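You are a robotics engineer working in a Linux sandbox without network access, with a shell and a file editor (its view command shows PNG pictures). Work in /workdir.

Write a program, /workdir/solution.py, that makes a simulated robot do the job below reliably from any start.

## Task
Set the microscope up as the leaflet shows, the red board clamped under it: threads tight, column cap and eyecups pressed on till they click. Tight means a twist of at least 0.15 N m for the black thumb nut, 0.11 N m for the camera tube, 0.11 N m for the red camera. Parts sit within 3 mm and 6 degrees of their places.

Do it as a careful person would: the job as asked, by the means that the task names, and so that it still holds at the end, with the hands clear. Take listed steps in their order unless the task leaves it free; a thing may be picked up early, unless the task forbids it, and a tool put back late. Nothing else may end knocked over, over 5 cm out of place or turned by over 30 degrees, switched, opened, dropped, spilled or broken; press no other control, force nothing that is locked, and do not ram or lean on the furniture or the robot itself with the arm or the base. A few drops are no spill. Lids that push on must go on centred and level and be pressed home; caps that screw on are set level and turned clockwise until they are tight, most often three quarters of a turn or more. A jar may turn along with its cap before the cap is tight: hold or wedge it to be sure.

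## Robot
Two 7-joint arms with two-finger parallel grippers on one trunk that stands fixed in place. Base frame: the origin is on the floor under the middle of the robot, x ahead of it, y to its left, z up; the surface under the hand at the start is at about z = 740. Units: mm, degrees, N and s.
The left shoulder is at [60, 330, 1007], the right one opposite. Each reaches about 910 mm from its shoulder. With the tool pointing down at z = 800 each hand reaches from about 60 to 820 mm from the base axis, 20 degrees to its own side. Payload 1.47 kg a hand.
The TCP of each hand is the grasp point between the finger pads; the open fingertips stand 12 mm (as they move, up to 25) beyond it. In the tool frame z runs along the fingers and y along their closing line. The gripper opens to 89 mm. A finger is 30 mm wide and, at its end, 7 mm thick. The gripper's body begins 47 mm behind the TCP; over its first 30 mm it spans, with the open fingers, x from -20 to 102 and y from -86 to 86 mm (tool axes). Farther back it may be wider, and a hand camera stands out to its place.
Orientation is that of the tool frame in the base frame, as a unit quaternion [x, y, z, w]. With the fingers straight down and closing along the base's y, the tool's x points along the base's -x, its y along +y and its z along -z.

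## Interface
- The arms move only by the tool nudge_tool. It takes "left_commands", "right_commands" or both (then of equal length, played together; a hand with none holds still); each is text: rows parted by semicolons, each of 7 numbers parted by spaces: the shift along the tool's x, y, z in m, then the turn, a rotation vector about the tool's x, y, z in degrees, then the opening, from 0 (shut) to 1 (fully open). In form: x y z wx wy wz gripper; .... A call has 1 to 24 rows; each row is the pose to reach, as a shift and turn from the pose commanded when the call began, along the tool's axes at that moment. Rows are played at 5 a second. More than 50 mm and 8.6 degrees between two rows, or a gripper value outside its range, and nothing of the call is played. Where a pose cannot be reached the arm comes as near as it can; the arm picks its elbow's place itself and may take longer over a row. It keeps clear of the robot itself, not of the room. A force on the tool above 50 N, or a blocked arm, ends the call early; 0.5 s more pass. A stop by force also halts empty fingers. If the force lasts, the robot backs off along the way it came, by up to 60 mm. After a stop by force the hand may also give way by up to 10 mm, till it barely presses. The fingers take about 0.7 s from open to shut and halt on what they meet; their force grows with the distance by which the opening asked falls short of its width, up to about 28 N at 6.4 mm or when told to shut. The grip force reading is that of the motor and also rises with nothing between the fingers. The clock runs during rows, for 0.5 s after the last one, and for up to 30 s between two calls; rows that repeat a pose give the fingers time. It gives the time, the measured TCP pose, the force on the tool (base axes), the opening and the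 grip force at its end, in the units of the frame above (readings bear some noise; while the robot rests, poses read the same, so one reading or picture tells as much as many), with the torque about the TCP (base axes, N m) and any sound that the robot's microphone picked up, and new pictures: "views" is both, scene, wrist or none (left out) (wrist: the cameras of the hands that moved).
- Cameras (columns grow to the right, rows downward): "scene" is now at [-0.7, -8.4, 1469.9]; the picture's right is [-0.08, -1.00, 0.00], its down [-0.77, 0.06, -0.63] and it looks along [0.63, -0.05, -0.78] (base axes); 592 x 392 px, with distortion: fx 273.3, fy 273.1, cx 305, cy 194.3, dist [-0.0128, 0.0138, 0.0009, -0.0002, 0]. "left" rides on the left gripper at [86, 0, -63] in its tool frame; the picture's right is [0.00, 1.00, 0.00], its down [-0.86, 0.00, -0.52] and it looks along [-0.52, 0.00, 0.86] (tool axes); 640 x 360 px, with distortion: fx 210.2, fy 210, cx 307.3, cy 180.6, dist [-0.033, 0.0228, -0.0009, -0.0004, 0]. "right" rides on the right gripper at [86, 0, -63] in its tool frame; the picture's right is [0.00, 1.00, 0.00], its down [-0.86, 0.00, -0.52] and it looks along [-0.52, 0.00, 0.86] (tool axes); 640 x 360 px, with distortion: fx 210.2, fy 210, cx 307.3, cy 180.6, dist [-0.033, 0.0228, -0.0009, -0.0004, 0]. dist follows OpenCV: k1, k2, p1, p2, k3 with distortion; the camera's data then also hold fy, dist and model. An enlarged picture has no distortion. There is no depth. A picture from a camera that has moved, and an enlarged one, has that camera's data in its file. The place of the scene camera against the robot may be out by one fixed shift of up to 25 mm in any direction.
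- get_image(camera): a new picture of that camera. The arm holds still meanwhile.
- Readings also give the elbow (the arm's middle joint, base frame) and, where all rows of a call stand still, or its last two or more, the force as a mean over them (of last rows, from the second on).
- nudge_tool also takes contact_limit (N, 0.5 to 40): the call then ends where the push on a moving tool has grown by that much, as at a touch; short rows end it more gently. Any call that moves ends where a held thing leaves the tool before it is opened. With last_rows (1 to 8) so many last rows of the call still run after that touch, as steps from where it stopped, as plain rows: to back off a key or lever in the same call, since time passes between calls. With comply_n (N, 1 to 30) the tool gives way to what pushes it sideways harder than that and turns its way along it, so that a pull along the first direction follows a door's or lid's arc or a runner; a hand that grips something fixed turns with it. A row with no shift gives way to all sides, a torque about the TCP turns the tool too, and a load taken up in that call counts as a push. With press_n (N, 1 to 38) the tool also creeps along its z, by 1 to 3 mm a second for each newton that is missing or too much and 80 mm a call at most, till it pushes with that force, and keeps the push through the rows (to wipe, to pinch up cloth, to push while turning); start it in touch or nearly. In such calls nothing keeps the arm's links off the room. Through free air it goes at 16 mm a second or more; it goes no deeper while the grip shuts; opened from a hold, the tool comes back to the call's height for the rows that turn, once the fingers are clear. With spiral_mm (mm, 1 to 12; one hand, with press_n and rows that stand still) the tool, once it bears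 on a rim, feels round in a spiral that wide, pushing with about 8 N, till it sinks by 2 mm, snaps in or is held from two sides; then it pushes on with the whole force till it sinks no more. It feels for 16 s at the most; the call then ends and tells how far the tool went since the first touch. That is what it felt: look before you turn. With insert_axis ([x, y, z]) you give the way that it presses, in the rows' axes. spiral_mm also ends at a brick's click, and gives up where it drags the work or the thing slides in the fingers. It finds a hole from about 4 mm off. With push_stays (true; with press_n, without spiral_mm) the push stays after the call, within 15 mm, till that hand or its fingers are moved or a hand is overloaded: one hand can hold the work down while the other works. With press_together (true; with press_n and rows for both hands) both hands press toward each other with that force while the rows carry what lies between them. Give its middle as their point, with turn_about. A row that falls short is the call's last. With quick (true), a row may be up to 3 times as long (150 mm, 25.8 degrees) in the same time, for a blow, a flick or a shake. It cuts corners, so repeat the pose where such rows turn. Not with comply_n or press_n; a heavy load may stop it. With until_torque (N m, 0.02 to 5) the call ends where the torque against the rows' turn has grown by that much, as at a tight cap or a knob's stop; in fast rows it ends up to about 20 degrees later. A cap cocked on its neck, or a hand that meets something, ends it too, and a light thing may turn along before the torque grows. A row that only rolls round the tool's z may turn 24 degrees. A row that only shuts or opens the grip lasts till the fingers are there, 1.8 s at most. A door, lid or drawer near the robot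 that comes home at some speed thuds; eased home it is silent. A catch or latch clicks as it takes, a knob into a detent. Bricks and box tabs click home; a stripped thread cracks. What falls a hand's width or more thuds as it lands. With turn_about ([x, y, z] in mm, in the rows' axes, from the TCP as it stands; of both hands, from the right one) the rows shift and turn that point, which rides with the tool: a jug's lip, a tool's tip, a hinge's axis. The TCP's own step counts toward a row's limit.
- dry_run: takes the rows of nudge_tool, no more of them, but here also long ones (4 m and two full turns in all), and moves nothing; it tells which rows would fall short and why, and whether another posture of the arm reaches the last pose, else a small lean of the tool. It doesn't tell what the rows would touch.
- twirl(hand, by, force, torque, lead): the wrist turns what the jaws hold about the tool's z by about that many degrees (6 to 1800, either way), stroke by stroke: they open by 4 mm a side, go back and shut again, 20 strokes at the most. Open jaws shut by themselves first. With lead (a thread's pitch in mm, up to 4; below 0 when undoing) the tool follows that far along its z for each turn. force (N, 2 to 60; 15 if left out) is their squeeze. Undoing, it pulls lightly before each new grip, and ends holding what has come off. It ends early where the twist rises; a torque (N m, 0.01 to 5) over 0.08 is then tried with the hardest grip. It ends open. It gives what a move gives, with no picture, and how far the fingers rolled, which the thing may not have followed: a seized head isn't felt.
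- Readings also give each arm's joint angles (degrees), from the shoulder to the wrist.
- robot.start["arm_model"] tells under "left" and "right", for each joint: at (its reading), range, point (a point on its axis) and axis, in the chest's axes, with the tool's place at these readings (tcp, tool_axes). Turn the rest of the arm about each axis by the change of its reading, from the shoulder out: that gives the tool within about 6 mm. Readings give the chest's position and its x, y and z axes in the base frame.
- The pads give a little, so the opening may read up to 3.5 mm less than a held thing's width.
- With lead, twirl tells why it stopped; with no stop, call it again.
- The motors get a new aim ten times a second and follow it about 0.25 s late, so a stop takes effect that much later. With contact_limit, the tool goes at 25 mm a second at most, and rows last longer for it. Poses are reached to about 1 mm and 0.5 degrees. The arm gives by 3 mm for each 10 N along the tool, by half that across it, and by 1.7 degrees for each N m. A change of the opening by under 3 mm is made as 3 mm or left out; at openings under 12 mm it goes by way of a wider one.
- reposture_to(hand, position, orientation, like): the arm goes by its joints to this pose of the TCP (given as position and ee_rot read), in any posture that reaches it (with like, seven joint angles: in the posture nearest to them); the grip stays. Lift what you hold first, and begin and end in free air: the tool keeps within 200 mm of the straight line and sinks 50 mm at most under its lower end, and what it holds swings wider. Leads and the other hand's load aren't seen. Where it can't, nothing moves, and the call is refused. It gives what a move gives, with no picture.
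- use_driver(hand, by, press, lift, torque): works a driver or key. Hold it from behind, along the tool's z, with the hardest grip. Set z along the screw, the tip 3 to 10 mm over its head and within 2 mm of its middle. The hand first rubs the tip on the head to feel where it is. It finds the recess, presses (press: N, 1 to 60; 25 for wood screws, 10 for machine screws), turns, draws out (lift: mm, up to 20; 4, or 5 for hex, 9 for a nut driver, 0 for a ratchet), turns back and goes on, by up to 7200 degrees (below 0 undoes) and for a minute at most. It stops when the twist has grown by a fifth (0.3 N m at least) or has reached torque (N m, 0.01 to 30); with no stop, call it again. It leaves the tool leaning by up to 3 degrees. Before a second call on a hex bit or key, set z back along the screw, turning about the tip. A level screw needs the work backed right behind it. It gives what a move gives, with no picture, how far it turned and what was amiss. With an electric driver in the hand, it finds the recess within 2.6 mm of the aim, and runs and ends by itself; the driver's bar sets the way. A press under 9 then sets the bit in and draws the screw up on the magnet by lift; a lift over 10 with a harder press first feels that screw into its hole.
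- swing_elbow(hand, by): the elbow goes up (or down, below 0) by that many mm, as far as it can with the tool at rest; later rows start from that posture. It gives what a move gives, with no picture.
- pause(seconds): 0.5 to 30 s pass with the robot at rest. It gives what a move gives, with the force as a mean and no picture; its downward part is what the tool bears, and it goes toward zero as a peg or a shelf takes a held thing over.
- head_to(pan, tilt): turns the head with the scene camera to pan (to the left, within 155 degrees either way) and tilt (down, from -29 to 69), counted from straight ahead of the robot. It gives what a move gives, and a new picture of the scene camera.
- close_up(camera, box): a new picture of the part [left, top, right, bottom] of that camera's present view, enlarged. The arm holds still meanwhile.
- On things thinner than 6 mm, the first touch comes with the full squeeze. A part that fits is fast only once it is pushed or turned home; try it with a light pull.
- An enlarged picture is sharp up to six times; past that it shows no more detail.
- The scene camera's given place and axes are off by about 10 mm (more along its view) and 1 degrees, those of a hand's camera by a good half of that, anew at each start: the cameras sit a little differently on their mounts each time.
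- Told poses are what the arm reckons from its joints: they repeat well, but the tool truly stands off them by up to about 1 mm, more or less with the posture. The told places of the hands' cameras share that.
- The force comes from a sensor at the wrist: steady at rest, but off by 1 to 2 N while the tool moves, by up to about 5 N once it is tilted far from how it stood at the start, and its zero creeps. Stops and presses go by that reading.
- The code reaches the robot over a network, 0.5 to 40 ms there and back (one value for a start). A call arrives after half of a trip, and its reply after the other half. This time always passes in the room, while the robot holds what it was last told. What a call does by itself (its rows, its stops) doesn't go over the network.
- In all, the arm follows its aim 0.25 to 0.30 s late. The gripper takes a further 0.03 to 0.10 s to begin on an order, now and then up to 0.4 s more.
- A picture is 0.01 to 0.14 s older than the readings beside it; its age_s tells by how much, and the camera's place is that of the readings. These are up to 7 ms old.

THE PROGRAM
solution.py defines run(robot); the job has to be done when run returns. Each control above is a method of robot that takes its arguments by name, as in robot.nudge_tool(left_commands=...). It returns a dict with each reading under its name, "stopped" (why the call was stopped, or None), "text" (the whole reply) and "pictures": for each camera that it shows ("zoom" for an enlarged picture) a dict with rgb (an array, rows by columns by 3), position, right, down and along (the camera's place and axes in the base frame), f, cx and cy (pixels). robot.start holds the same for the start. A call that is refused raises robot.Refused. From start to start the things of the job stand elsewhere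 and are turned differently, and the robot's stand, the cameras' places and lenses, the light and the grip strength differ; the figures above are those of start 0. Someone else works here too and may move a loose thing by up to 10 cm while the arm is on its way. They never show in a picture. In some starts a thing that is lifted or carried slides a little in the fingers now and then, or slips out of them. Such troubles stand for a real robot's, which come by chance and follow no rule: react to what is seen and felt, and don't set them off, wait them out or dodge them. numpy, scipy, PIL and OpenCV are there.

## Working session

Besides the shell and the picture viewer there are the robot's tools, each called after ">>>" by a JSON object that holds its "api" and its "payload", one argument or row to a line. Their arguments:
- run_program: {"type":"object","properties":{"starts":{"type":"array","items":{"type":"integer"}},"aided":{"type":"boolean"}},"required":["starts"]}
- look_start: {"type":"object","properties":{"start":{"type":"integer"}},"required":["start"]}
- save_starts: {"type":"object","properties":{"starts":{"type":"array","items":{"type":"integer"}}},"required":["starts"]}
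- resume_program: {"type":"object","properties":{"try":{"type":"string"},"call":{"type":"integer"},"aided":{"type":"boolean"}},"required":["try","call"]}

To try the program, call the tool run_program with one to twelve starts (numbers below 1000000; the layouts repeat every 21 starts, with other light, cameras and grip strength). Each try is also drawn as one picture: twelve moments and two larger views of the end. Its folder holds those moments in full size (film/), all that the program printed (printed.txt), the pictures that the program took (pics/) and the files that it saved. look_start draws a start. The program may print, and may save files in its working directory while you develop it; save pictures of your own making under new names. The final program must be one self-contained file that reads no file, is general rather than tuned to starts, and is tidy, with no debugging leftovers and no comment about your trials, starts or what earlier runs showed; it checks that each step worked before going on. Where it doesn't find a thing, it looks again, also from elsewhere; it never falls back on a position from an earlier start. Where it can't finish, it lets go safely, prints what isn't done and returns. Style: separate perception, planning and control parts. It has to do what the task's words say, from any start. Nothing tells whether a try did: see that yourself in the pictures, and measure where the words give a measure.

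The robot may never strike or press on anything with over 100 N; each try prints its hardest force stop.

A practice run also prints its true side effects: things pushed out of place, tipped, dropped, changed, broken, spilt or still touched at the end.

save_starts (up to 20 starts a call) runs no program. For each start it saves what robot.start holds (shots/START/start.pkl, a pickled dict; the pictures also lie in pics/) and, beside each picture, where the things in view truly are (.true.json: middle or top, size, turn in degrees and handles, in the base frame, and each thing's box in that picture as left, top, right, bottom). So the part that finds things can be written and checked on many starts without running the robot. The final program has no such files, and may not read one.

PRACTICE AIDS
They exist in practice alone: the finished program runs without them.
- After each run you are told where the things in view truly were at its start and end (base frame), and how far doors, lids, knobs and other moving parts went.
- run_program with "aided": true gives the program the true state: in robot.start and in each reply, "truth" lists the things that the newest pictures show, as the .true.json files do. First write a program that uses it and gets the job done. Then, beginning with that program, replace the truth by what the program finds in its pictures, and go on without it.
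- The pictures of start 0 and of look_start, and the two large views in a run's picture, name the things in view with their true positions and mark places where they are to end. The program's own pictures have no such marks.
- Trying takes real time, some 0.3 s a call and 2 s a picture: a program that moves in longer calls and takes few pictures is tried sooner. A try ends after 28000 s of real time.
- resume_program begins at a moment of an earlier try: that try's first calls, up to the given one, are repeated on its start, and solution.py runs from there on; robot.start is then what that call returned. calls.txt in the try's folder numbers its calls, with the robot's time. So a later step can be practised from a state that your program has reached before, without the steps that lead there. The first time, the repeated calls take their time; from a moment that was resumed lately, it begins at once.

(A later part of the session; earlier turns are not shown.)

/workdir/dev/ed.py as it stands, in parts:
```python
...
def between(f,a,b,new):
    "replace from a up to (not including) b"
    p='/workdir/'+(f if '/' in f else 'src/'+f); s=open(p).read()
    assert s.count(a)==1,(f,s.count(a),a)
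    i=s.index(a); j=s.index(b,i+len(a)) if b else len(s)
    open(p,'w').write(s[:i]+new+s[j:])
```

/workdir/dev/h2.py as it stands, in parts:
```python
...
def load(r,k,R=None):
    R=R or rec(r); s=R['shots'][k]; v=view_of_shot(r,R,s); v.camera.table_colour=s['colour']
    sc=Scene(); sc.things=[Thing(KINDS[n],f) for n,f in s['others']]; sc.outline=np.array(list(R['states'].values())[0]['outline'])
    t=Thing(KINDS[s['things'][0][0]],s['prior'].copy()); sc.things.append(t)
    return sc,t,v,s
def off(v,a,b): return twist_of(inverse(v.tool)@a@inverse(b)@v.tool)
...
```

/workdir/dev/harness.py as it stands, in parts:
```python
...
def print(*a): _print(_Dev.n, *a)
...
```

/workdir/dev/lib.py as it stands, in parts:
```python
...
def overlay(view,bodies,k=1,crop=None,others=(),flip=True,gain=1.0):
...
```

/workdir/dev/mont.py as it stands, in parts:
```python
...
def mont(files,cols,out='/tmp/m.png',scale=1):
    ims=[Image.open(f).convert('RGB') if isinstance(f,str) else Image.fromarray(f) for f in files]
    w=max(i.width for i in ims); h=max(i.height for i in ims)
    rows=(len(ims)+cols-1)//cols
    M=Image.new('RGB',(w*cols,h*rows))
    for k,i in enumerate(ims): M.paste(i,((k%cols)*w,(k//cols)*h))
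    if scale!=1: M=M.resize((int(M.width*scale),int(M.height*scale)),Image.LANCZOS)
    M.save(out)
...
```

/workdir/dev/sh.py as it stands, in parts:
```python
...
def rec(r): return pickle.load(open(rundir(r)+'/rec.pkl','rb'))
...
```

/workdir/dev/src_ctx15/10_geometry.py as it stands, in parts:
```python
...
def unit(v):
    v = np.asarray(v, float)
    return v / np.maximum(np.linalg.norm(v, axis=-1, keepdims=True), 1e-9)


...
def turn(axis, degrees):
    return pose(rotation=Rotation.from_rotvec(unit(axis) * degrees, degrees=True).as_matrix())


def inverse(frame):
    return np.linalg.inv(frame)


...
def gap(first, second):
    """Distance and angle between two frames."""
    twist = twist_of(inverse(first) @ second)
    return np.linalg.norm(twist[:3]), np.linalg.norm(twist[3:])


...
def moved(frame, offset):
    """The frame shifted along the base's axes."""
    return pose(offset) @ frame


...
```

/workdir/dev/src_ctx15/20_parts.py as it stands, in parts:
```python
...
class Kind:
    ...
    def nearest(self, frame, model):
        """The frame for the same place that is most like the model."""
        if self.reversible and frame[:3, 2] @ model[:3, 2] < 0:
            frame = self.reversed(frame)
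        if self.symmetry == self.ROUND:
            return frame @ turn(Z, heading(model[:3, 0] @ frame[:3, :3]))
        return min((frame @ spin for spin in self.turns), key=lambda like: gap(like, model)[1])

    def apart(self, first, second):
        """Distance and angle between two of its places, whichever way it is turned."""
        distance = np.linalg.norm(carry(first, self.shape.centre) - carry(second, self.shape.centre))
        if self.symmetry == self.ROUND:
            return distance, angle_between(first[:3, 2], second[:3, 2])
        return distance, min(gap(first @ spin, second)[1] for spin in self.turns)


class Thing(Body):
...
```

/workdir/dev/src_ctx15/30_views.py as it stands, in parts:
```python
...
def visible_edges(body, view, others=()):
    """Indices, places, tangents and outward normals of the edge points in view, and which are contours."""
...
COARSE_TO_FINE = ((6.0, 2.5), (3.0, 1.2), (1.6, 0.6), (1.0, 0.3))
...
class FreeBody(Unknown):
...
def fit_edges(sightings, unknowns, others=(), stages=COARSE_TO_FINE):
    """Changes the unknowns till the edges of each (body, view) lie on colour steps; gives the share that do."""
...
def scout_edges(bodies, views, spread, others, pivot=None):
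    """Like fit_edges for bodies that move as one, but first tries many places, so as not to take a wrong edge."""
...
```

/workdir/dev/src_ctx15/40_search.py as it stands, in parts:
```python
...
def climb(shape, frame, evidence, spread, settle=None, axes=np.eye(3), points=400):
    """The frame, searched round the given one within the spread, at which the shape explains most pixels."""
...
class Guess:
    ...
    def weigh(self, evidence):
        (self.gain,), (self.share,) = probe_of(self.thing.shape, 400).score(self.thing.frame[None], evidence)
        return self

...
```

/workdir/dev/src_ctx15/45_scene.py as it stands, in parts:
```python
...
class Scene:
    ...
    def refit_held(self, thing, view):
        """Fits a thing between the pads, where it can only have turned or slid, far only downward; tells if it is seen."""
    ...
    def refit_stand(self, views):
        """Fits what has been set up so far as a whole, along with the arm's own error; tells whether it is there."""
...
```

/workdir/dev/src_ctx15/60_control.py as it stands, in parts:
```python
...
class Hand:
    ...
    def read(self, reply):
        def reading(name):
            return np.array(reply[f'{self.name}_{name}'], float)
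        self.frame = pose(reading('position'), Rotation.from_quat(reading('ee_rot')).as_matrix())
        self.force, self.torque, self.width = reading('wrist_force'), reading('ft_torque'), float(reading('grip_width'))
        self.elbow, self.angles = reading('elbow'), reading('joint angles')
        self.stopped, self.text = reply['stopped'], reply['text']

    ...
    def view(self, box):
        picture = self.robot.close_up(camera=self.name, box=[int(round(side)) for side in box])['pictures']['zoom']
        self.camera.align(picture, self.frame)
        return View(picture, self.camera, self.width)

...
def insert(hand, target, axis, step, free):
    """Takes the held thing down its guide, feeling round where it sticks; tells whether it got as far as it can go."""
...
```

View /tmp/m.png

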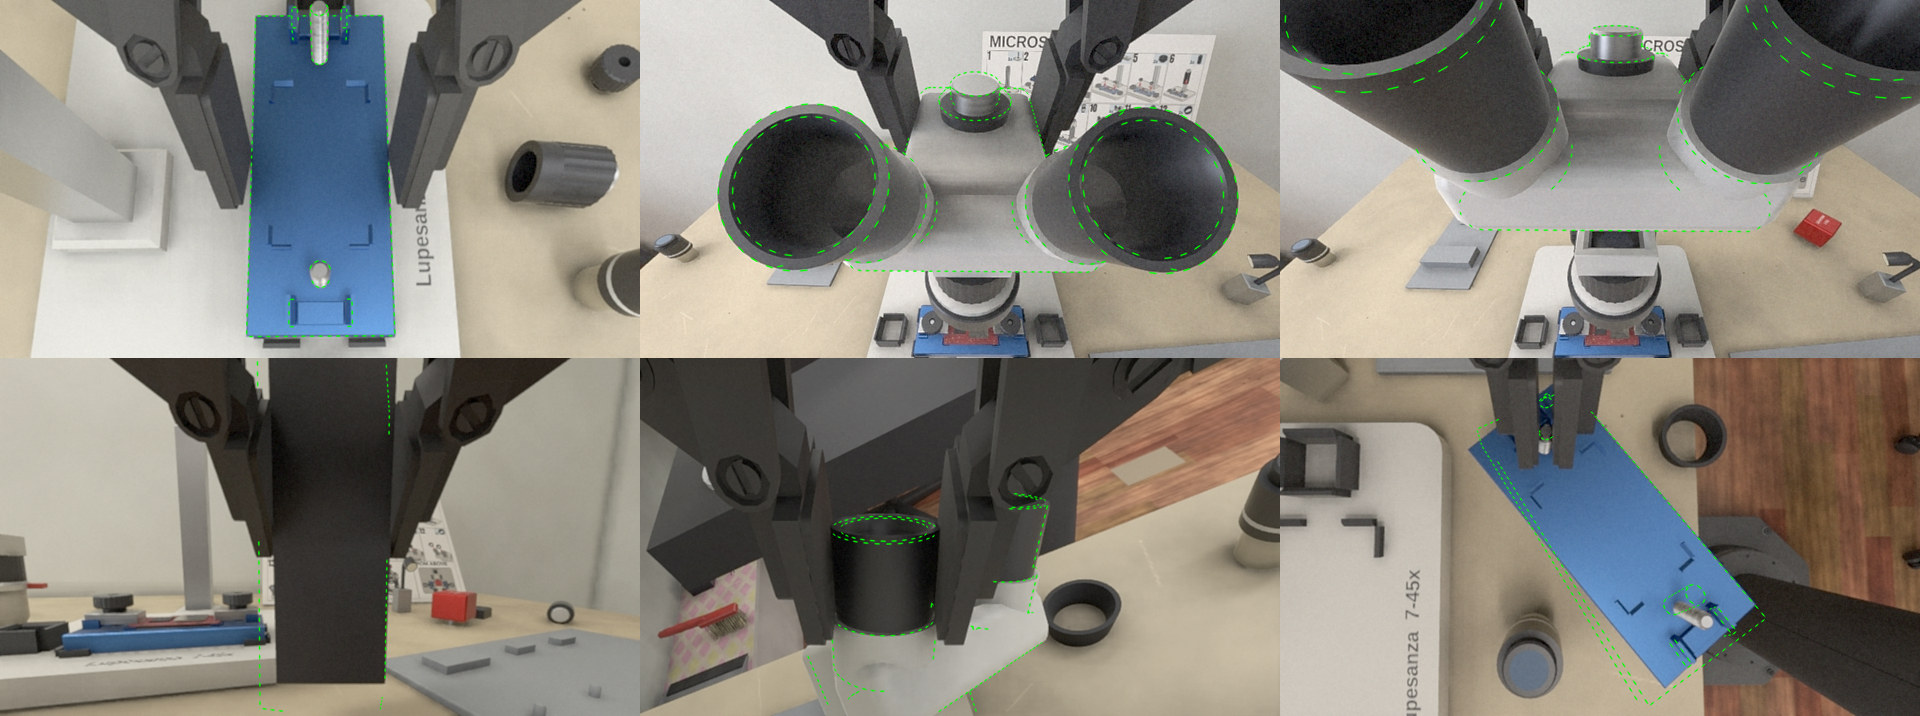

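```bash
cd /workdir/dev; export OMP_NUM_THREADS=1 OPENBLAS_NUM_THREADS=1; cat ed.py; cat > /tmp/e1.py <<'E'
from ed import *
between('45_scene.py','    def refit_held(','    def refit_stand(','''    def refit_held(self, thing, view):
        """Fits a thing between the pads, where it can only have turned or slid, far only downward; tells if it is seen."""
        def scouted(frame, scale):
            trial, spread = Thing(thing.kind, frame), np.array([2 * scale, 0.3, scale, 0.3, 2 * scale, 0.3])
            return Guess(trial, support=scout_edges([trial], [view], spread, others, tool))

        def went(guess):
            return thing.kind.apart(guess.thing.frame, thing.frame)

        tool, others = view.tool, self.others(thing)
        guess = scouted(thing.frame, 1)
        if guess.support < Guess.CLEAR or went(guess)[0] > 2.5:
            rivals = [scouted(thing.frame, 2.5)]
            if not thing.kind.soft:
                down, evidence = unit(tool[:3, 1] * tool[2, 1] - Z), self.evidence([view], others)
                frames = [moved(thing.frame, slide * down) for slide in range(0, 41, 4)]
                frames += [climb(thing.shape, frame, evidence, (5, 0, 5, 0, 8, 0), axes=tool[:3, :3]) for frame in frames[::3]]
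                slid = [scouted(frame, 1.5) for frame in frames[1:]]
                enough = np.clip(2 * guess.support, Guess.FAIR, Guess.CLEAR)
                rivals += [rival for rival in slid if rival.support > enough and went(rival)[1] < 20]
            guess = max([guess, *(rival for rival in rivals if rival.support > 1.15 * guess.support)],
                        key=lambda rival: rival.support * (1 - went(rival)[0] / 200))
        if guess.support > Guess.LIKELY:
            thing.frame = guess.thing.frame
        return guess.support > Guess.LIKELY

''')
E
PYTHONPATH=. python3 /tmp/e1.py
cat > h3.py <<'E'
"""h3.py part parts [syn]: held fit on all recorded shots, or with made-up slides"""
from h2 import *
import collections
part,parts=int(sys.argv[1]),int(sys.argv[2]); syn='syn' in sys.argv
if 'old' in sys.argv: exec(open('/workdir/dev/src_ctx15/45_scene.py').read())
rng=np.random.default_rng(part); E=collections.defaultdict(list)
for d in sorted(glob.glob('/workdir/runs/029_*')+glob.glob('/workdir/runs/031_*'))[part::parts]:
    r=d.split('/')[-1]; R=rec(r)
    for k,s in enumerate(R['shots']):
        if not s['tag'].startswith('held'): continue
        sc,t,v,s=load(r,k,R); f=s['things'][0][1]; kind=t.kind; tool=v.tool
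        if syn:
            if kind.soft or not 0.01<kind.apart(f,s['prior'])[0]<2.5: continue
            down=unit(tool[:3,1]*tool[2,1]-Z); slide=rng.choice([rng.uniform(2,9),rng.uniform(9,35)])
            way=Rotation.from_rotvec(tool[:3,1]*rng.normal()*12,degrees=True).apply(down)
            t.frame=moved(tool@turn(Y,rng.normal()*3)@inverse(tool)@s['prior'],-slide*way)
        ok=sc.refit_held(t,v); e=gap(kind.nearest(t.frame,f),f)
        E[kind.name].append(e[0]>2 or e[1]>2.5)
        if E[kind.name][-1] and 'q' not in sys.argv: print(r,k,kind.name,ok,'slide %.0f'%slide if syn else '','new-old',off(v,t.frame,f)[[0,2,4]].round(1),flush=True)
print({k:'%d/%d'%(sum(v),len(v)) for k,v in E.items()})
E
(timeout 570 python3 h3.py 0 2 > /tmp/pa.txt 2>&1 &); timeout 570 python3 h3.py 1 2 > /tmp/pb.txt 2>&1; sleep 20; cat /tmp/pa.txt /tmp/pb.txt
```

```text
def sub(f,*pairs):
    p='/workdir/'+(f if '/' in f else 'src/'+f); s=open(p).read()
    for a,b in zip(pairs[::2],pairs[1::2]):
        assert s.count(a)==1,(f,s.count(a),a)
        s=s.replace(a,b)
    open(p,'w').write(s)
def between(f,a,b,new):
    "replace from a up to (not including) b"
    p='/workdir/'+(f if '/' in f else 'src/'+f); s=open(p).read()
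    assert s.count(a)==1,(f,s.count(a),a)
    i=s.index(a); j=s.index(b,i+len(a)) if b else len(s)
    open(p,'w').write(s[:i]+new+s[j:])
029_start42 168 eyecup True  new-old [-1.7  1.7 -0.8]
029_start45 90 cap True  new-old [ 2.9 -5.2  7.4]
029_start47 74 nut True  new-old [-2.4 -0.1  4.2]
029_start49 113 cap True  new-old [ 2.7 -6.7  7.9]
029_start49 158 eyecup True  new-old [-1.1  1.5 -0.5]
031_start44 187 head True  new-old [ 8.1 15.5 -9.3]
031_start44 195 head True  new-old [ 8.  15.2 -3. ]
031_start44 199 head True  new-old [ 7.7 16.2 -6.9]
031_start44 258 eyecup True  new-old [-1.1  1.5 -0.6]
031_start53 14 holder True  new-old [ 4.1  1.9 -0.5]
031_start53 231 clamp True  new-old [-3.2  3.2  3.2]
031_start53 305 clamp True  new-old [-1.4  2.2 -2.8]
031_start61 100 lamp True  new-old [-2.8  4.9  0.5]
031_start61 165 eyecup True  new-old [-1.2  1.4 -0.5]
{'holder': '1/17', 'board': '0/13', 'clamp': '2/52', 'nut': '1/25', 'sleeve': '0/9', 'lamp': '1/25', 'tube': '0/26', 'arm': '0/11', 'cap': '2/9', 'zoom': '0/14', 'head': '3/13', 'eyepiece': '0/18', 'eyecup': '4/19', 'camera': '0/9'}
029_start51 242 camera True  new-old [-1.6  1.8  0.3]
031_start46 70 clamp True  new-old [ 4.3 -4.6  1.6]
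031_start46 230 eyepiece True  new-old [-3.4  1.3  3.8]
031_start54 149 eyepiece True  new-old [-3.3  2.3  2.8]
031_start60 113 cap True  new-old [1.6 5.9 5.5]
031_start63 204 tube True  new-old [-1.4  1.7  2.7]
{'holder': '0/15', 'board': '0/12', 'clamp': '1/26', 'nut': '0/26', 'sleeve': '0/17', 'lamp': '0/39', 'tube': '1/32', 'arm': '0/14', 'cap': '1/13', 'zoom': '0/17', 'head': '0/16', 'eyepiece': '2/28', 'eyecup': '0/24', 'camera': '1/10'}
```

```bash
cd /workdir/dev; export OMP_NUM_THREADS=1 OPENBLAS_NUM_THREADS=1; cat > /tmp/a3.py <<'E'
import sys; sys.path.insert(0,'/workdir/dev')
from h2 import *
ims=[]
for a in sys.argv[1:]:
    r,k=a.split(':'); sc,t,v,s=load(r,int(k)); O=sc.others(t); f=s['things'][0][1]; p=t.frame
    sc.refit_held(t,v); o=Thing(t.kind,f)
    def q(x): x=Thing(x.kind,x.frame); return fit_edges([(x,v)],[FreeBody([x],np.full(6,.01))],O,COARSE_TO_FINE[3:])
    ev=sc.evidence([v],O)
    print(a,t.kind.name,'down',(-v.tool[2,:3]).round(2),'old',off(v,f,p)[[0,2,4]].round(1),'%.2f'%q(o),len(visible_edges(o,v,O)[0]),'%.2f'%Guess(o).weigh(ev).share,'new',off(v,t.frame,p)[[0,2,4]].round(1),'%.2f'%q(t),len(visible_edges(t,v,O)[0]),'%.2f'%Guess(t).weigh(ev).share)
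    ims+=[overlay(v,[x],others=O,gain=1.8,crop=300) for x in (o,t)]
mont(ims,6)
E
python3 /tmp/a3.py 029_start45:90 029_start49:113 031_start60:113 029_start47:74 031_start61:100 029_start51:242 031_start46:70 031_start46:230 031_start54:149 031_start63:204 031_start53:231 031_start44:195
```

```text
029_start45:90 cap down [0.26 0.   0.97] old [-0.7  0.3  0.2] 0.39 185 0.04 new [ 2.2 -4.8  7.5] 0.43 175 -0.00
029_start49:113 cap down [ 0.26 -0.    0.97] old [-1.4  0.7 -0.3] 0.44 173 0.08 new [ 1.5 -5.8  7.6] 0.52 162 0.04
031_start60:113 cap down [0.47 0.   0.88] old [ 0.1  0.7 -0.2] 0.43 135 -0.01 new [1.8 6.5 5.3] 0.53 135 -0.13
029_start47:74 nut down [-0.38  0.01  0.92] old [0.2 0.6 0.3] 0.43 59 0.22 new [-2.2  0.4  4.5] 0.52 56 0.24
031_start61:100 lamp down [-0.37 -0.    0.93] old [ 1.5  1.8 -4.1] 0.27 61 -0.06 new [-1.3  6.7 -3.6] 0.46 60 0.01
029_start51:242 camera down [-0.47 -0.    0.88] old [-1.8  5.   4.8] 0.65 146 0.29 new [-3.4  6.9  5.1] 0.70 147 0.34
031_start46:70 clamp down [-0. -0.  1.] old [-0.9 -1.  -3.3] 0.60 63 -0.04 new [ 3.3 -5.6 -1.7] 0.90 63 -0.05
031_start46:230 eyepiece down [-0.49 -0.13  0.86] old [-0.6 18.3 -4.1] 0.64 212 0.01 new [-2.8 19.6 -0.3] 0.55 218 0.00
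031_start54:149 eyepiece down [0.5  0.   0.87] old [2.2 0.3 1.3] 0.41 102 -0.16 new [-1.1  2.6  4.1] 0.54 96 -0.10
031_start63:204 tube down [-0.77  0.    0.64] old [0.4 0.5 1.5] 0.46 75 0.13 new [-1.   2.2  4.2] 0.54 72 0.17
031_start53:231 clamp down [0.14 0.01 0.99] old [1.9 0.9 1.6] 0.53 71 -0.09 new [-1.3  4.   4.8] 0.91 69 -0.06
031_start44:195 head down [ 0.25 -0.    0.97] old [-0.  0.  0.] 0.07 172 -0.19 new [ 8.  15.2 -3. ] 0.28 282 -0.12
```

View /tmp/m.png

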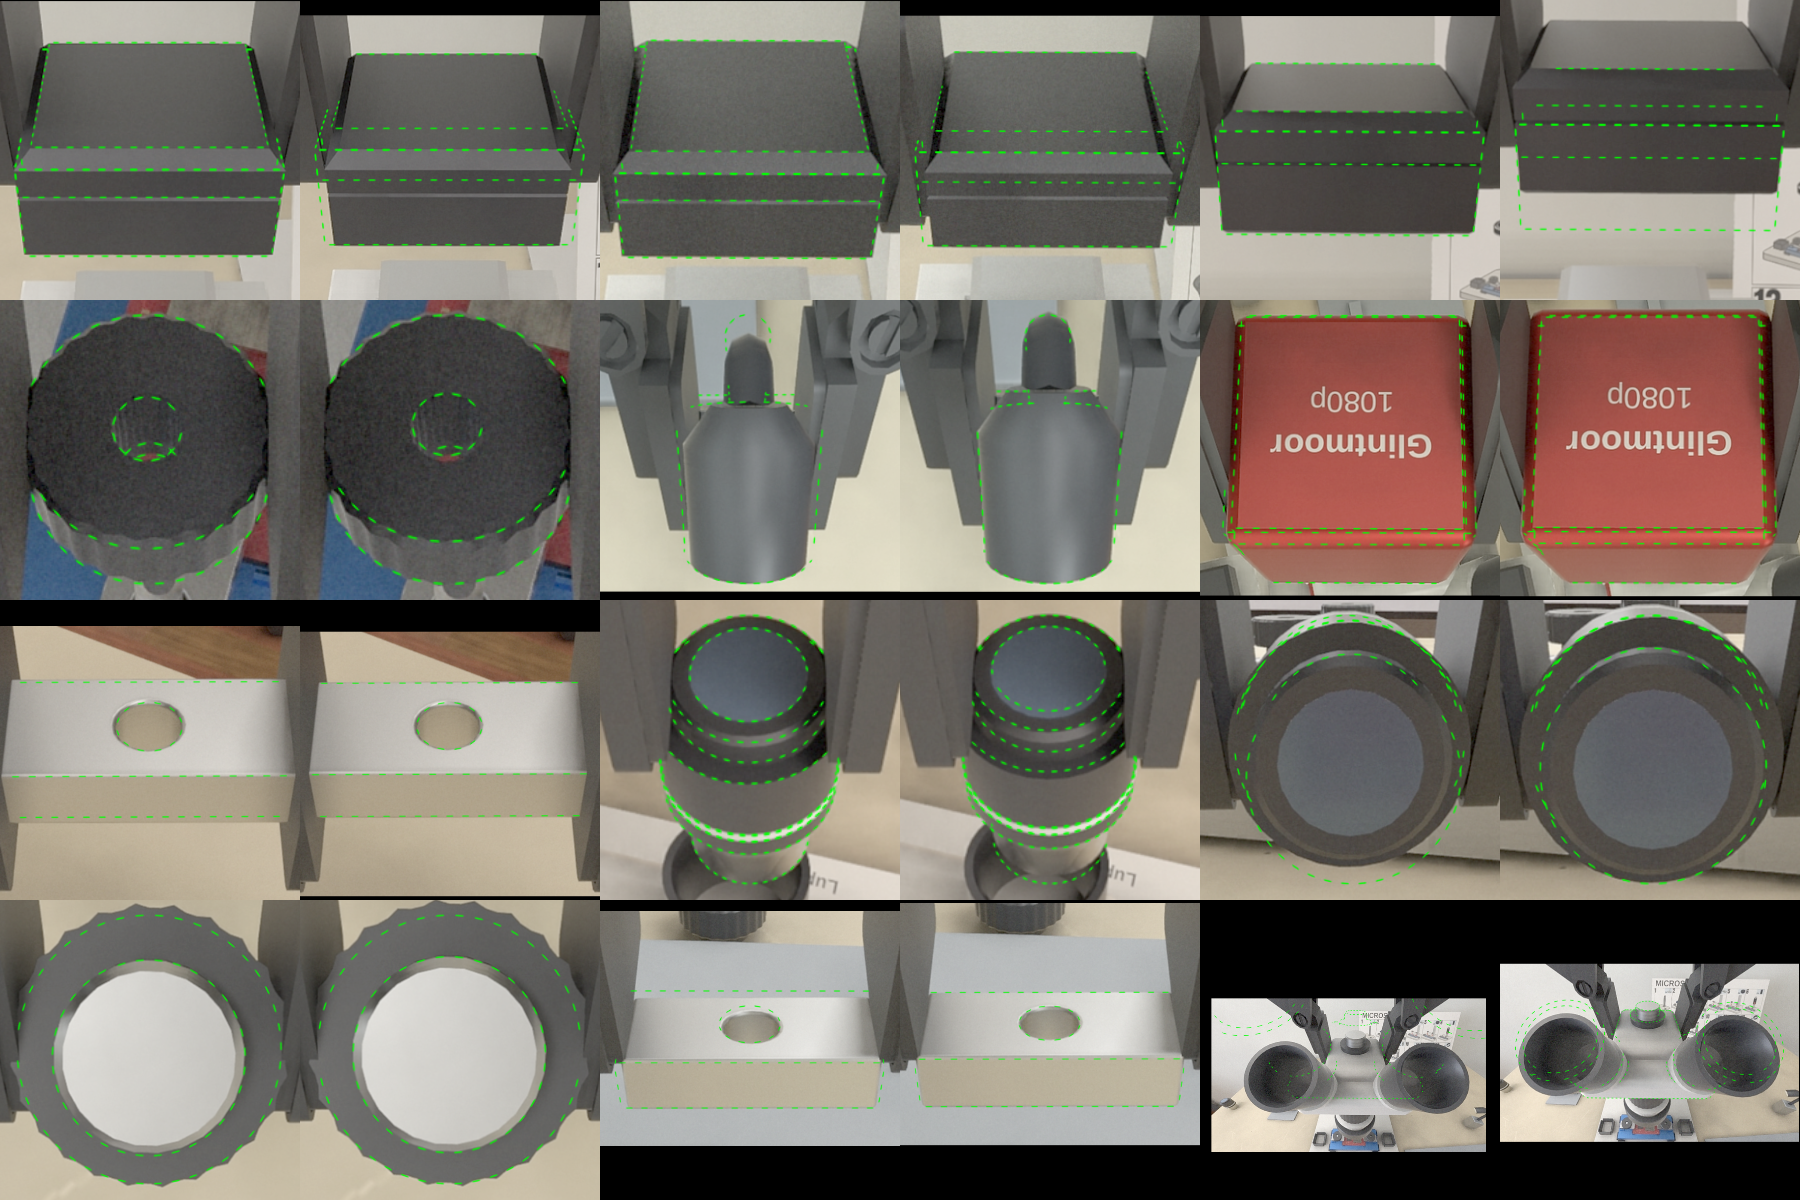

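```bash
cd /workdir/dev; export OMP_NUM_THREADS=1 OPENBLAS_NUM_THREADS=1; cat > /tmp/e1.py <<'E'
from ed import *
between('45_scene.py','    def refit_held(','    def refit_stand(','''    def refit_held(self, thing, view):
        """Fits a thing between the pads, where it can only have turned or slid, far only downward; tells if it is seen."""
        def scouted(frame, scale):
            trial, spread = Thing(thing.kind, frame), np.array([2 * scale, 0.3, scale, 0.3, 2 * scale, 0.3])
            return Guess(trial, support=scout_edges([trial], [view], spread, others, tool)).weigh(evidence)

        def went(guess):
            return thing.kind.apart(guess.thing.frame, thing.frame)

        def worth(guess):
            return guess.support + guess.share - went(guess)[0] / 400 - (went(guess)[1] > 20)

        tool, others = view.tool, self.others(thing)
        evidence, down = self.evidence([view], others), unit(tool[:3, 1] * tool[2, 1] - Z)
        guess = scouted(thing.frame, 1)
        if guess.support < 1.3 * Guess.CLEAR or went(guess)[0] > 2.5:
            rival, enough = scouted(thing.frame, 2.5), Guess.LIKELY
            if not thing.kind.soft:
                slid = [moved(thing.frame, slide * down) for slide in range(3, 41, 4)]
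                slid += [climb(thing.shape, frame, evidence, (5, 0, 5, 0, 8, 0), axes=tool[:3, :3]) for frame in slid[::3]]
                rival, enough = max([rival, *(scouted(frame, 1.5) for frame in slid)], key=worth), Guess.FAIR
                for scale in (2, 1):
                    rival = max(rival, scouted(rival.thing.frame, scale), key=worth)
            if rival.support > enough and worth(rival) > worth(guess) + (0.1 if went(guess)[0] < 2.5 else 0.03):
                guess = rival
        if guess.support > Guess.LIKELY:
            thing.frame = guess.thing.frame
        return guess.support > Guess.LIKELY

''')
E
PYTHONPATH=. python3 /tmp/e1.py
(timeout 1500 python3 h3.py 0 2 > /tmp/pa.txt 2>&1 &); timeout 570 python3 h3.py 1 2 > /tmp/pb.txt 2>&1; sleep 5; cat /tmp/pa.txt /tmp/pb.txt
```

```text
029_start47 74 nut True  new-old [-2.9 -0.   4.8]
029_start49 36 holder True  new-old [-23.7  37.8   0.2]
029_start52 74 lamp True  new-old [-0.7  9.4 -6.8]
029_start52 167 tube True  new-old [-2.5  1.7  3.7]
031_start44 187 head True  new-old [ 9.4 15.7 -7.1]
031_start44 191 head True  new-old [ 8.4 14.1 -8.3]
031_start44 195 head True  new-old [ 9.3 15.4 -6.5]
031_start44 199 head True  new-old [ 7.9 15.3 -5. ]
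031_start47 83 arm True  new-old [ 0.9 -1.5 -3.5]
031_start53 14 holder True  new-old [ 4.1  1.7 -0.3]
031_start53 231 clamp True  new-old [-3.6  3.6  3.2]
031_start53 305 clamp True  new-old [-1.3  2.1 -2.8]
031_start56 32 clamp True  new-old [-0.   1.5 -2.9]
031_start56 58 nut True  new-old [-1.8 -0.5  4.3]
031_start59 80 nut True  new-old [-1.8  0.5  6.6]
031_start59 118 cap True  new-old [ 0.4  1.8 -4.8]
031_start61 100 lamp True  new-old [-2.8  4.8  0.4]
{'holder': '2/17', 'board': '0/13', 'clamp': '3/52', 'nut': '3/25', 'sleeve': '0/9', 'lamp': '2/25', 'tube': '1/26', 'arm': '1/11', 'cap': '1/9', 'zoom': '0/14', 'head': '4/13', 'eyepiece': '0/18', 'eyecup': '0/19', 'camera': '0/9'}
029_start43 99 tube True  new-old [-1.9  2.2  4. ]
029_start43 239 lamp True  new-old [ 1.1  0.8 -2.9]
029_start46 36 holder True  new-old [-12.3   7.4   1.5]
029_start46 238 tube True  new-old [-3.1  2.3  4.1]
029_start48 201 tube True  new-old [-3.3  2.6  3.8]
029_start51 107 tube True  new-old [-3.1  4.2  4.5]
029_start51 242 camera True  new-old [-1.6  1.9  0.3]
029_start55 80 lamp True  new-old [ 1.8 -1.6 -0.8]
029_start58 77 nut True  new-old [-1.6  1.6  3. ]
031_start46 70 clamp True  new-old [ 5.4 -6.   2.3]
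031_start50 80 tube True  new-old [-9.6 11.5 11.2]
031_start54 99 tube True  new-old [-3.5  4.5  3.6]
031_start54 149 eyepiece True  new-old [-5.2  3.7  3.7]
031_start60 205 camera True  new-old [-6.3  6.8  1.4]
031_start63 133 head True  new-old [0.7 1.5 1.3]
031_start63 204 tube True  new-old [-1.8  2.3  4.2]
{'holder': '1/15', 'board': '0/12', 'clamp': '1/26', 'nut': '1/26', 'sleeve': '0/17', 'lamp': '2/39', 'tube': '7/32', 'arm': '0/14', 'cap': '0/13', 'zoom': '0/17', 'head': '1/16', 'eyepiece': '1/28', 'eyecup': '0/24', 'camera': '2/10'}
```

```bash
cd /workdir/dev; export OMP_NUM_THREADS=1 OPENBLAS_NUM_THREADS=1; cat > /tmp/e1.py <<'E'
from ed import *
between('45_scene.py','    def refit_held(','    def refit_stand(','''    def refit_held(self, thing, view):
        """Fits a thing between the pads, where it can only have turned or slid, far only downward; tells if it is seen."""
        def scouted(frame, scale):
            trial, spread = Thing(thing.kind, frame), np.array([2 * scale, 0.3, scale, 0.3, 2 * scale, 0.3])
            return Guess(trial, support=scout_edges([trial], [view], spread, others, tool)).weigh(evidence)

        def credit(rival):
            distance, angle = thing.kind.apart(rival.thing.frame, thing.frame)
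            enough = np.clip(2.2 * first.support, Guess.FAIR, Guess.CLEAR) if distance > 6 else Guess.LIKELY
            likely = angle < 20 and rival.support > enough and rival.share > first.share - 0.03
            return likely * rival.support * (1 - distance / 300)

        tool, others = view.tool, self.others(thing)
        evidence, down = self.evidence([view], others), unit(tool[:3, 1] * tool[2, 1] - Z)
        guess = first = scouted(thing.frame, 1)
        if first.support < 1.3 * Guess.CLEAR:
            slid = [] if thing.kind.soft else [moved(thing.frame, slide * down) for slide in range(3, 41, 4)]
            slid += [climb(thing.shape, frame, evidence, (5, 0, 5, 0, 8, 0), axes=tool[:3, :3]) for frame in slid[::3]]
            rival = max([scouted(thing.frame, 2.5), *(scouted(frame, 1.5) for frame in slid)], key=credit)
            if credit(rival) > 1.25 * first.support:
                guess = max([rival, *(scouted(rival.thing.frame, scale) for scale in (1, 2))], key=credit)
        if guess.support > Guess.LIKELY:
            thing.frame = guess.thing.frame
        return guess.support > Guess.LIKELY

''')
E
PYTHONPATH=. python3 /tmp/e1.py
(timeout 1500 python3 h3.py 0 2 > /tmp/pa.txt 2>&1 &); timeout 570 python3 h3.py 1 2 > /tmp/pb.txt 2>&1; sleep 5; cat /tmp/pa.txt /tmp/pb.txt
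```

```text
029_start49 36 holder False  new-old [-1.9  0.1  8.8]
031_start44 187 head True  new-old [ 9.4 15.6 -7.1]
031_start44 191 head True  new-old [ 8.4 14.1 -8.3]
031_start44 195 head True  new-old [ 9.3 15.4 -6.5]
031_start44 199 head True  new-old [ 7.8 15.6 -4.9]
031_start53 14 holder True  new-old [ 4.1  1.9 -0.4]
031_start53 231 clamp True  new-old [-3.6  3.6  3.2]
031_start56 32 clamp True  new-old [-0.1  1.8 -3.3]
031_start59 80 nut True  new-old [-1.8  0.5  6.6]
031_start61 100 lamp True  new-old [-2.8  4.8  0.4]
{'holder': '2/17', 'board': '0/13', 'clamp': '2/52', 'nut': '1/25', 'sleeve': '0/9', 'lamp': '1/25', 'tube': '0/26', 'arm': '0/11', 'cap': '0/9', 'zoom': '0/14', 'head': '4/13', 'eyepiece': '0/18', 'eyecup': '0/19', 'camera': '0/9'}
029_start46 36 holder False  new-old [  4.2   1.9 -11.5]
029_start51 242 camera True  new-old [-1.5  1.8  0.4]
029_start58 77 nut True  new-old [-1.6  1.6  3. ]
031_start46 70 clamp True  new-old [ 5.4 -6.   2.3]
031_start54 149 eyepiece True  new-old [-5.1  3.6  3.7]
031_start57 66 sleeve False  new-old [-10.2   3.8  -0.2]
031_start60 205 camera True  new-old [-6.1  6.6  1.4]
{'holder': '1/15', 'board': '0/12', 'clamp': '1/26', 'nut': '1/26', 'sleeve': '1/17', 'lamp': '0/39', 'tube': '0/32', 'arm': '0/14', 'cap': '0/13', 'zoom': '0/17', 'head': '0/16', 'eyepiece': '1/28', 'eyecup': '0/24', 'camera': '2/10'}
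```

```bash
cd /workdir/dev; export OMP_NUM_THREADS=1 OPENBLAS_NUM_THREADS=1; python3 /tmp/a3.py 031_start59:80 029_start58:77 031_start60:205 031_start56:32 031_start54:149 031_start46:70; grep -n -B3 -A8 "shot 80$" ../runs/031_start59/log.txt | cut -c1-170; grep -n -B3 -A8 "shot 205$" ../runs/031_start60/log.txt | cut -c1-170; grep -n -B3 -A8 "shot 149$" ../runs/031_start54/log.txt | cut -c1-170;  grep -n -B3 -A8 "shot 70$" ../runs/031_start46/log.txt | cut -c1-170
```

```text
031_start59:80 nut down [ 0.14 -0.    0.99] old [-0.5  0.2  2.6] 0.59 60 0.29 new [-2.3  0.7  9.2] 0.80 62 0.31
029_start58:77 nut down [ 0.13 -0.01  0.99] old [-1.4 -0.   2.7] 0.55 60 0.27 new [-3.   1.7  5.7] 0.72 63 0.30
031_start60:205 camera down [-0.47  0.01  0.88] old [-0.3 -0.7  0.1] 0.54 149 0.21 new [-6.4  5.9  1.6] 0.72 153 0.33
031_start56:32 clamp down [-0.14 -0.    0.99] old [-1.8  5.2  2.6] 0.74 63 -0.09 new [-2.2  6.8 -0.7] 0.87 64 -0.07
031_start54:149 eyepiece down [0.5  0.   0.87] old [2.2 0.3 1.3] 0.41 102 -0.16 new [-2.9  3.8  5.1] 0.58 98 -0.11
031_start46:70 clamp down [-0. -0.  1.] old [-0.9 -1.  -3.3] 0.60 63 -0.04 new [ 4.5 -7.  -1. ] 0.94 63 -0.05
186-  #273 t506 nudge r1 p(603.2 -110.5 771.2) F(-0.2 -0.9 0.1) T(0.10 -0.03 0.02) w23.1 g28  
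187-  #274 t508 nudge r9 p(602.9 -111.0 812.0) F(0.1 -0.5 0.4) T(0.09 0.06 0.02) w23.1 g28 {'contact_limit': 18} 
188-  #275 t511 nudge r7 p(606.3 16.2 850.1) F(-0.3 -0.3 -0.1) T(0.04 -0.01 0.02) w23.1 g28  
189: held True (-0.5 0.0 0.2 -0.0 2.6 0.0) q(0.59) shot 80
190- stand True base (602.4 59.9 739.7 -0.2 -0.1 -0.0) q(0.63) shot 82
191- placed holder (-0.2 -0.1 0.0 -0.3 0.1 0.1) q(0.63) shot 83
192-  #278 t513 nudge r4 p(606.3 16.6 831.7) F(0.1 -0.7 -0.2) T(0.09 0.03 0.02) w23.1 g28 {'contact_limit': 8} 
193-  #279 t515 nudge r14 p(607.1 16.4 821.1) F(0.3 -0.9 0.4) T(0.11 -0.01 0.02) w23.1 g28 {'contact_limit': 5} stopped in row 9 (right hand): TOUCH
194- lower left 5.8
195- insert True (0.6 -0.3 5.8)
196- screw 0.244 idle (0.03 0.03) calls 279-404 strokes 24 angle 81 went (-0.4 0.7 -7.1) twists 4 -0 -1 2 -2 3 1 2 -2 0 -2 -1 -1 2 -1 -0 0 0 -2 -1 -3 -7 6 7 14 10 14 16 1
197-  #405 t724 nudge r1 p(603.4 11.5 813.4) F(-0.1 -0.5 0.3) T(0.07 0.00 0.02) w30.9 g0  
661-  #871 t1638 nudge r8 p(700.0 -366.2 821.9) F(0.8 -0.7 -1.1) T(0.07 0.14 -0.04) w46.0 g28 {'contact_limit': 18} 
662-  #872 t1643 nudge r24 p(633.9 -40.4 1086.1) F(0.9 -0.4 -1.3) T(0.03 0.15 0.05) w46.0 g28  
663-  #873 t1646 nudge r9 p(614.8 55.0 1113.7) F(0.9 -0.5 -0.5) T(0.00 0.15 0.08) w46.0 g28  
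664: held True (-0.3 0.1 -0.7 0.0 0.1 -0.0) q(0.54) shot 205
665- stand True base (598.9 61.6 739.8 -0.1 0.2 -0.9) q(0.42) shot 207
666- placed tube (0.5 -0.3 0.0 -0.0 -0.3 0.0) q(0.49) shot 208
667-  #876 t1648 nudge r5 p(614.2 55.9 1093.6) F(0.3 0.0 0.3) T(-0.02 0.17 0.09) w46.0 g28 {'contact_limit': 8} 
668-  #877 t1650 nudge r14 p(613.3 57.7 1090.5) F(0.2 0.6 1.2) T(0.00 0.11 0.07) w46.0 g28 {'contact_limit': 5} stopped in row 6 (right hand): TOUCH
669- lower left 9.2
670-  #878 t1651 nudge r1 p(613.6 57.3 1090.5) F(-1.1 1.5 1.1) T(0.04 0.16 0.09) w46.0 g28  
671-  #879 t1668 nudge r3 p(613.3 57.5 1090.3) F(0.6 -1.9 7.4) T(-0.14 0.17 0.06) w46.0 g28 {'press_n': 10, 'spiral_mm': 4} the right tool went since the first touch: [0.
672-  #880 t1669 nudge r3 p(613.3 57.5 1090.3) F(1.5 -0.6 4.9) T(-0.09 0.02 0.08) w46.0 g27  
481-  #646 t1283 nudge r8 p(495.8 7.6 809.8) F(1.0 0.6 -0.1) T(-0.12 0.06 0.11) w30.0 g28 {'contact_limit': 18} 
482-  #647 t1289 nudge r24 p(593.4 -136.4 859.9) F(1.1 0.3 -0.3) T(-0.07 0.11 0.08) w30.0 g28  
483-  #648 t1291 nudge r8 p(665.4 -151.3 812.1) F(1.4 -0.1 -0.1) T(-0.04 0.15 0.08) w30.0 g28  
484: held True (2.2 -0.1 0.3 0.0 1.3 -0.0) q(0.41 0.51 0.04 0.41 0.29 0.17 0.09 0.14) shot 149
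485-  #650 t1294 nudge r6 p(664.9 -149.8 786.7) F(1.0 0.3 -0.4) T(-0.07 0.11 0.07) w30.0 g28 {'contact_limit': 8} 
486-  #651 t1297 nudge r16 p(665.2 -149.7 773.0) F(1.0 0.3 0.3) T(-0.06 0.07 0.05) w30.0 g28 {'contact_limit': 5} stopped in row 15 (right hand): TOUCH
487- lower left -0.4
488-  #652 t1298 nudge r1 p(665.1 -149.8 772.9) F(0.9 0.3 0.1) T(-0.06 0.11 0.06) w44.4 g0  
489-  #653 t1300 nudge r7 p(678.8 -201.4 857.5) F(0.6 0.2 -0.1) T(-0.05 0.06 0.04) w44.4 g0  
490-  #654 t1306 nudge r24 p(404.0 -404.0 1006.8) F(0.7 -0.2 -0.1) T(0.01 0.10 0.00) w44.4 g0  
491-  #655 t1308 nudge r9 p(299.6 -479.2 1059.4) F(0.4 -0.3 -0.2) T(0.02 0.03 -0.01) w44.4 g0  
492-  #656 t1312 repos r1 p(299.8 -479.7 1060.1) F(0.3 -0.5 -0.1) T(0.04 0.03 -0.01) w44.4 g0  
169-  #166 t339 nudge r1 p(552.7 -491.5 771.3) F(0.3 0.2 0.0) T(-0.02 0.03 0.00) w33.6 g28  
170-  #167 t342 nudge r9 p(552.1 -491.5 812.9) F(0.1 -0.1 -0.4) T(0.00 0.00 0.01) w33.6 g28 {'contact_limit': 18} 
171-  #168 t346 nudge r17 p(469.7 -48.3 807.2) F(0.6 -0.3 -0.1) T(0.03 0.06 0.00) w33.6 g28  
172: held True (-0.9 0.0 -1.0 -0.0 -3.3 -0.0) q(0.58) shot 70
173-  #170 t348 nudge r6 p(470.1 -46.7 777.2) F(0.2 0.1 0.0) T(-0.04 0.01 0.01) w33.6 g28 {'contact_limit': 8} 
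174-  #171 t350 nudge r16 p(470.1 -47.6 765.8) F(0.2 -0.1 0.3) T(-0.02 0.03 0.00) w33.6 g28 {'contact_limit': 5} stopped in row 12 (right hand): TOUCH
175- lower left 1.5
176-  #172 t351 nudge r1 p(470.1 -47.6 765.8) F(0.2 0.0 -0.1) T(-0.01 0.02 0.00) w47.7 g0  
177-  #173 t353 nudge r7 p(465.4 -51.5 865.9) F(0.5 0.2 -0.2) T(-0.04 0.04 0.00) w47.7 g0  
178-  #174 t357 nudge r14 p(298.8 -478.7 1061.3) F(-0.3 -0.1 -0.2) T(0.00 -0.05 0.01) w47.7 g0  
179-  #175 t358 repos r1 p(299.7 -479.7 1060.2) F(0.0 -0.2 0.0) T(0.01 0.00 0.00) w47.7 g0  
180- plan 0.8s clamp right w34 g0/0.0 (465,-49,740 l0 r184 o48)>(602,-184,778 l0 r194 o41)
```

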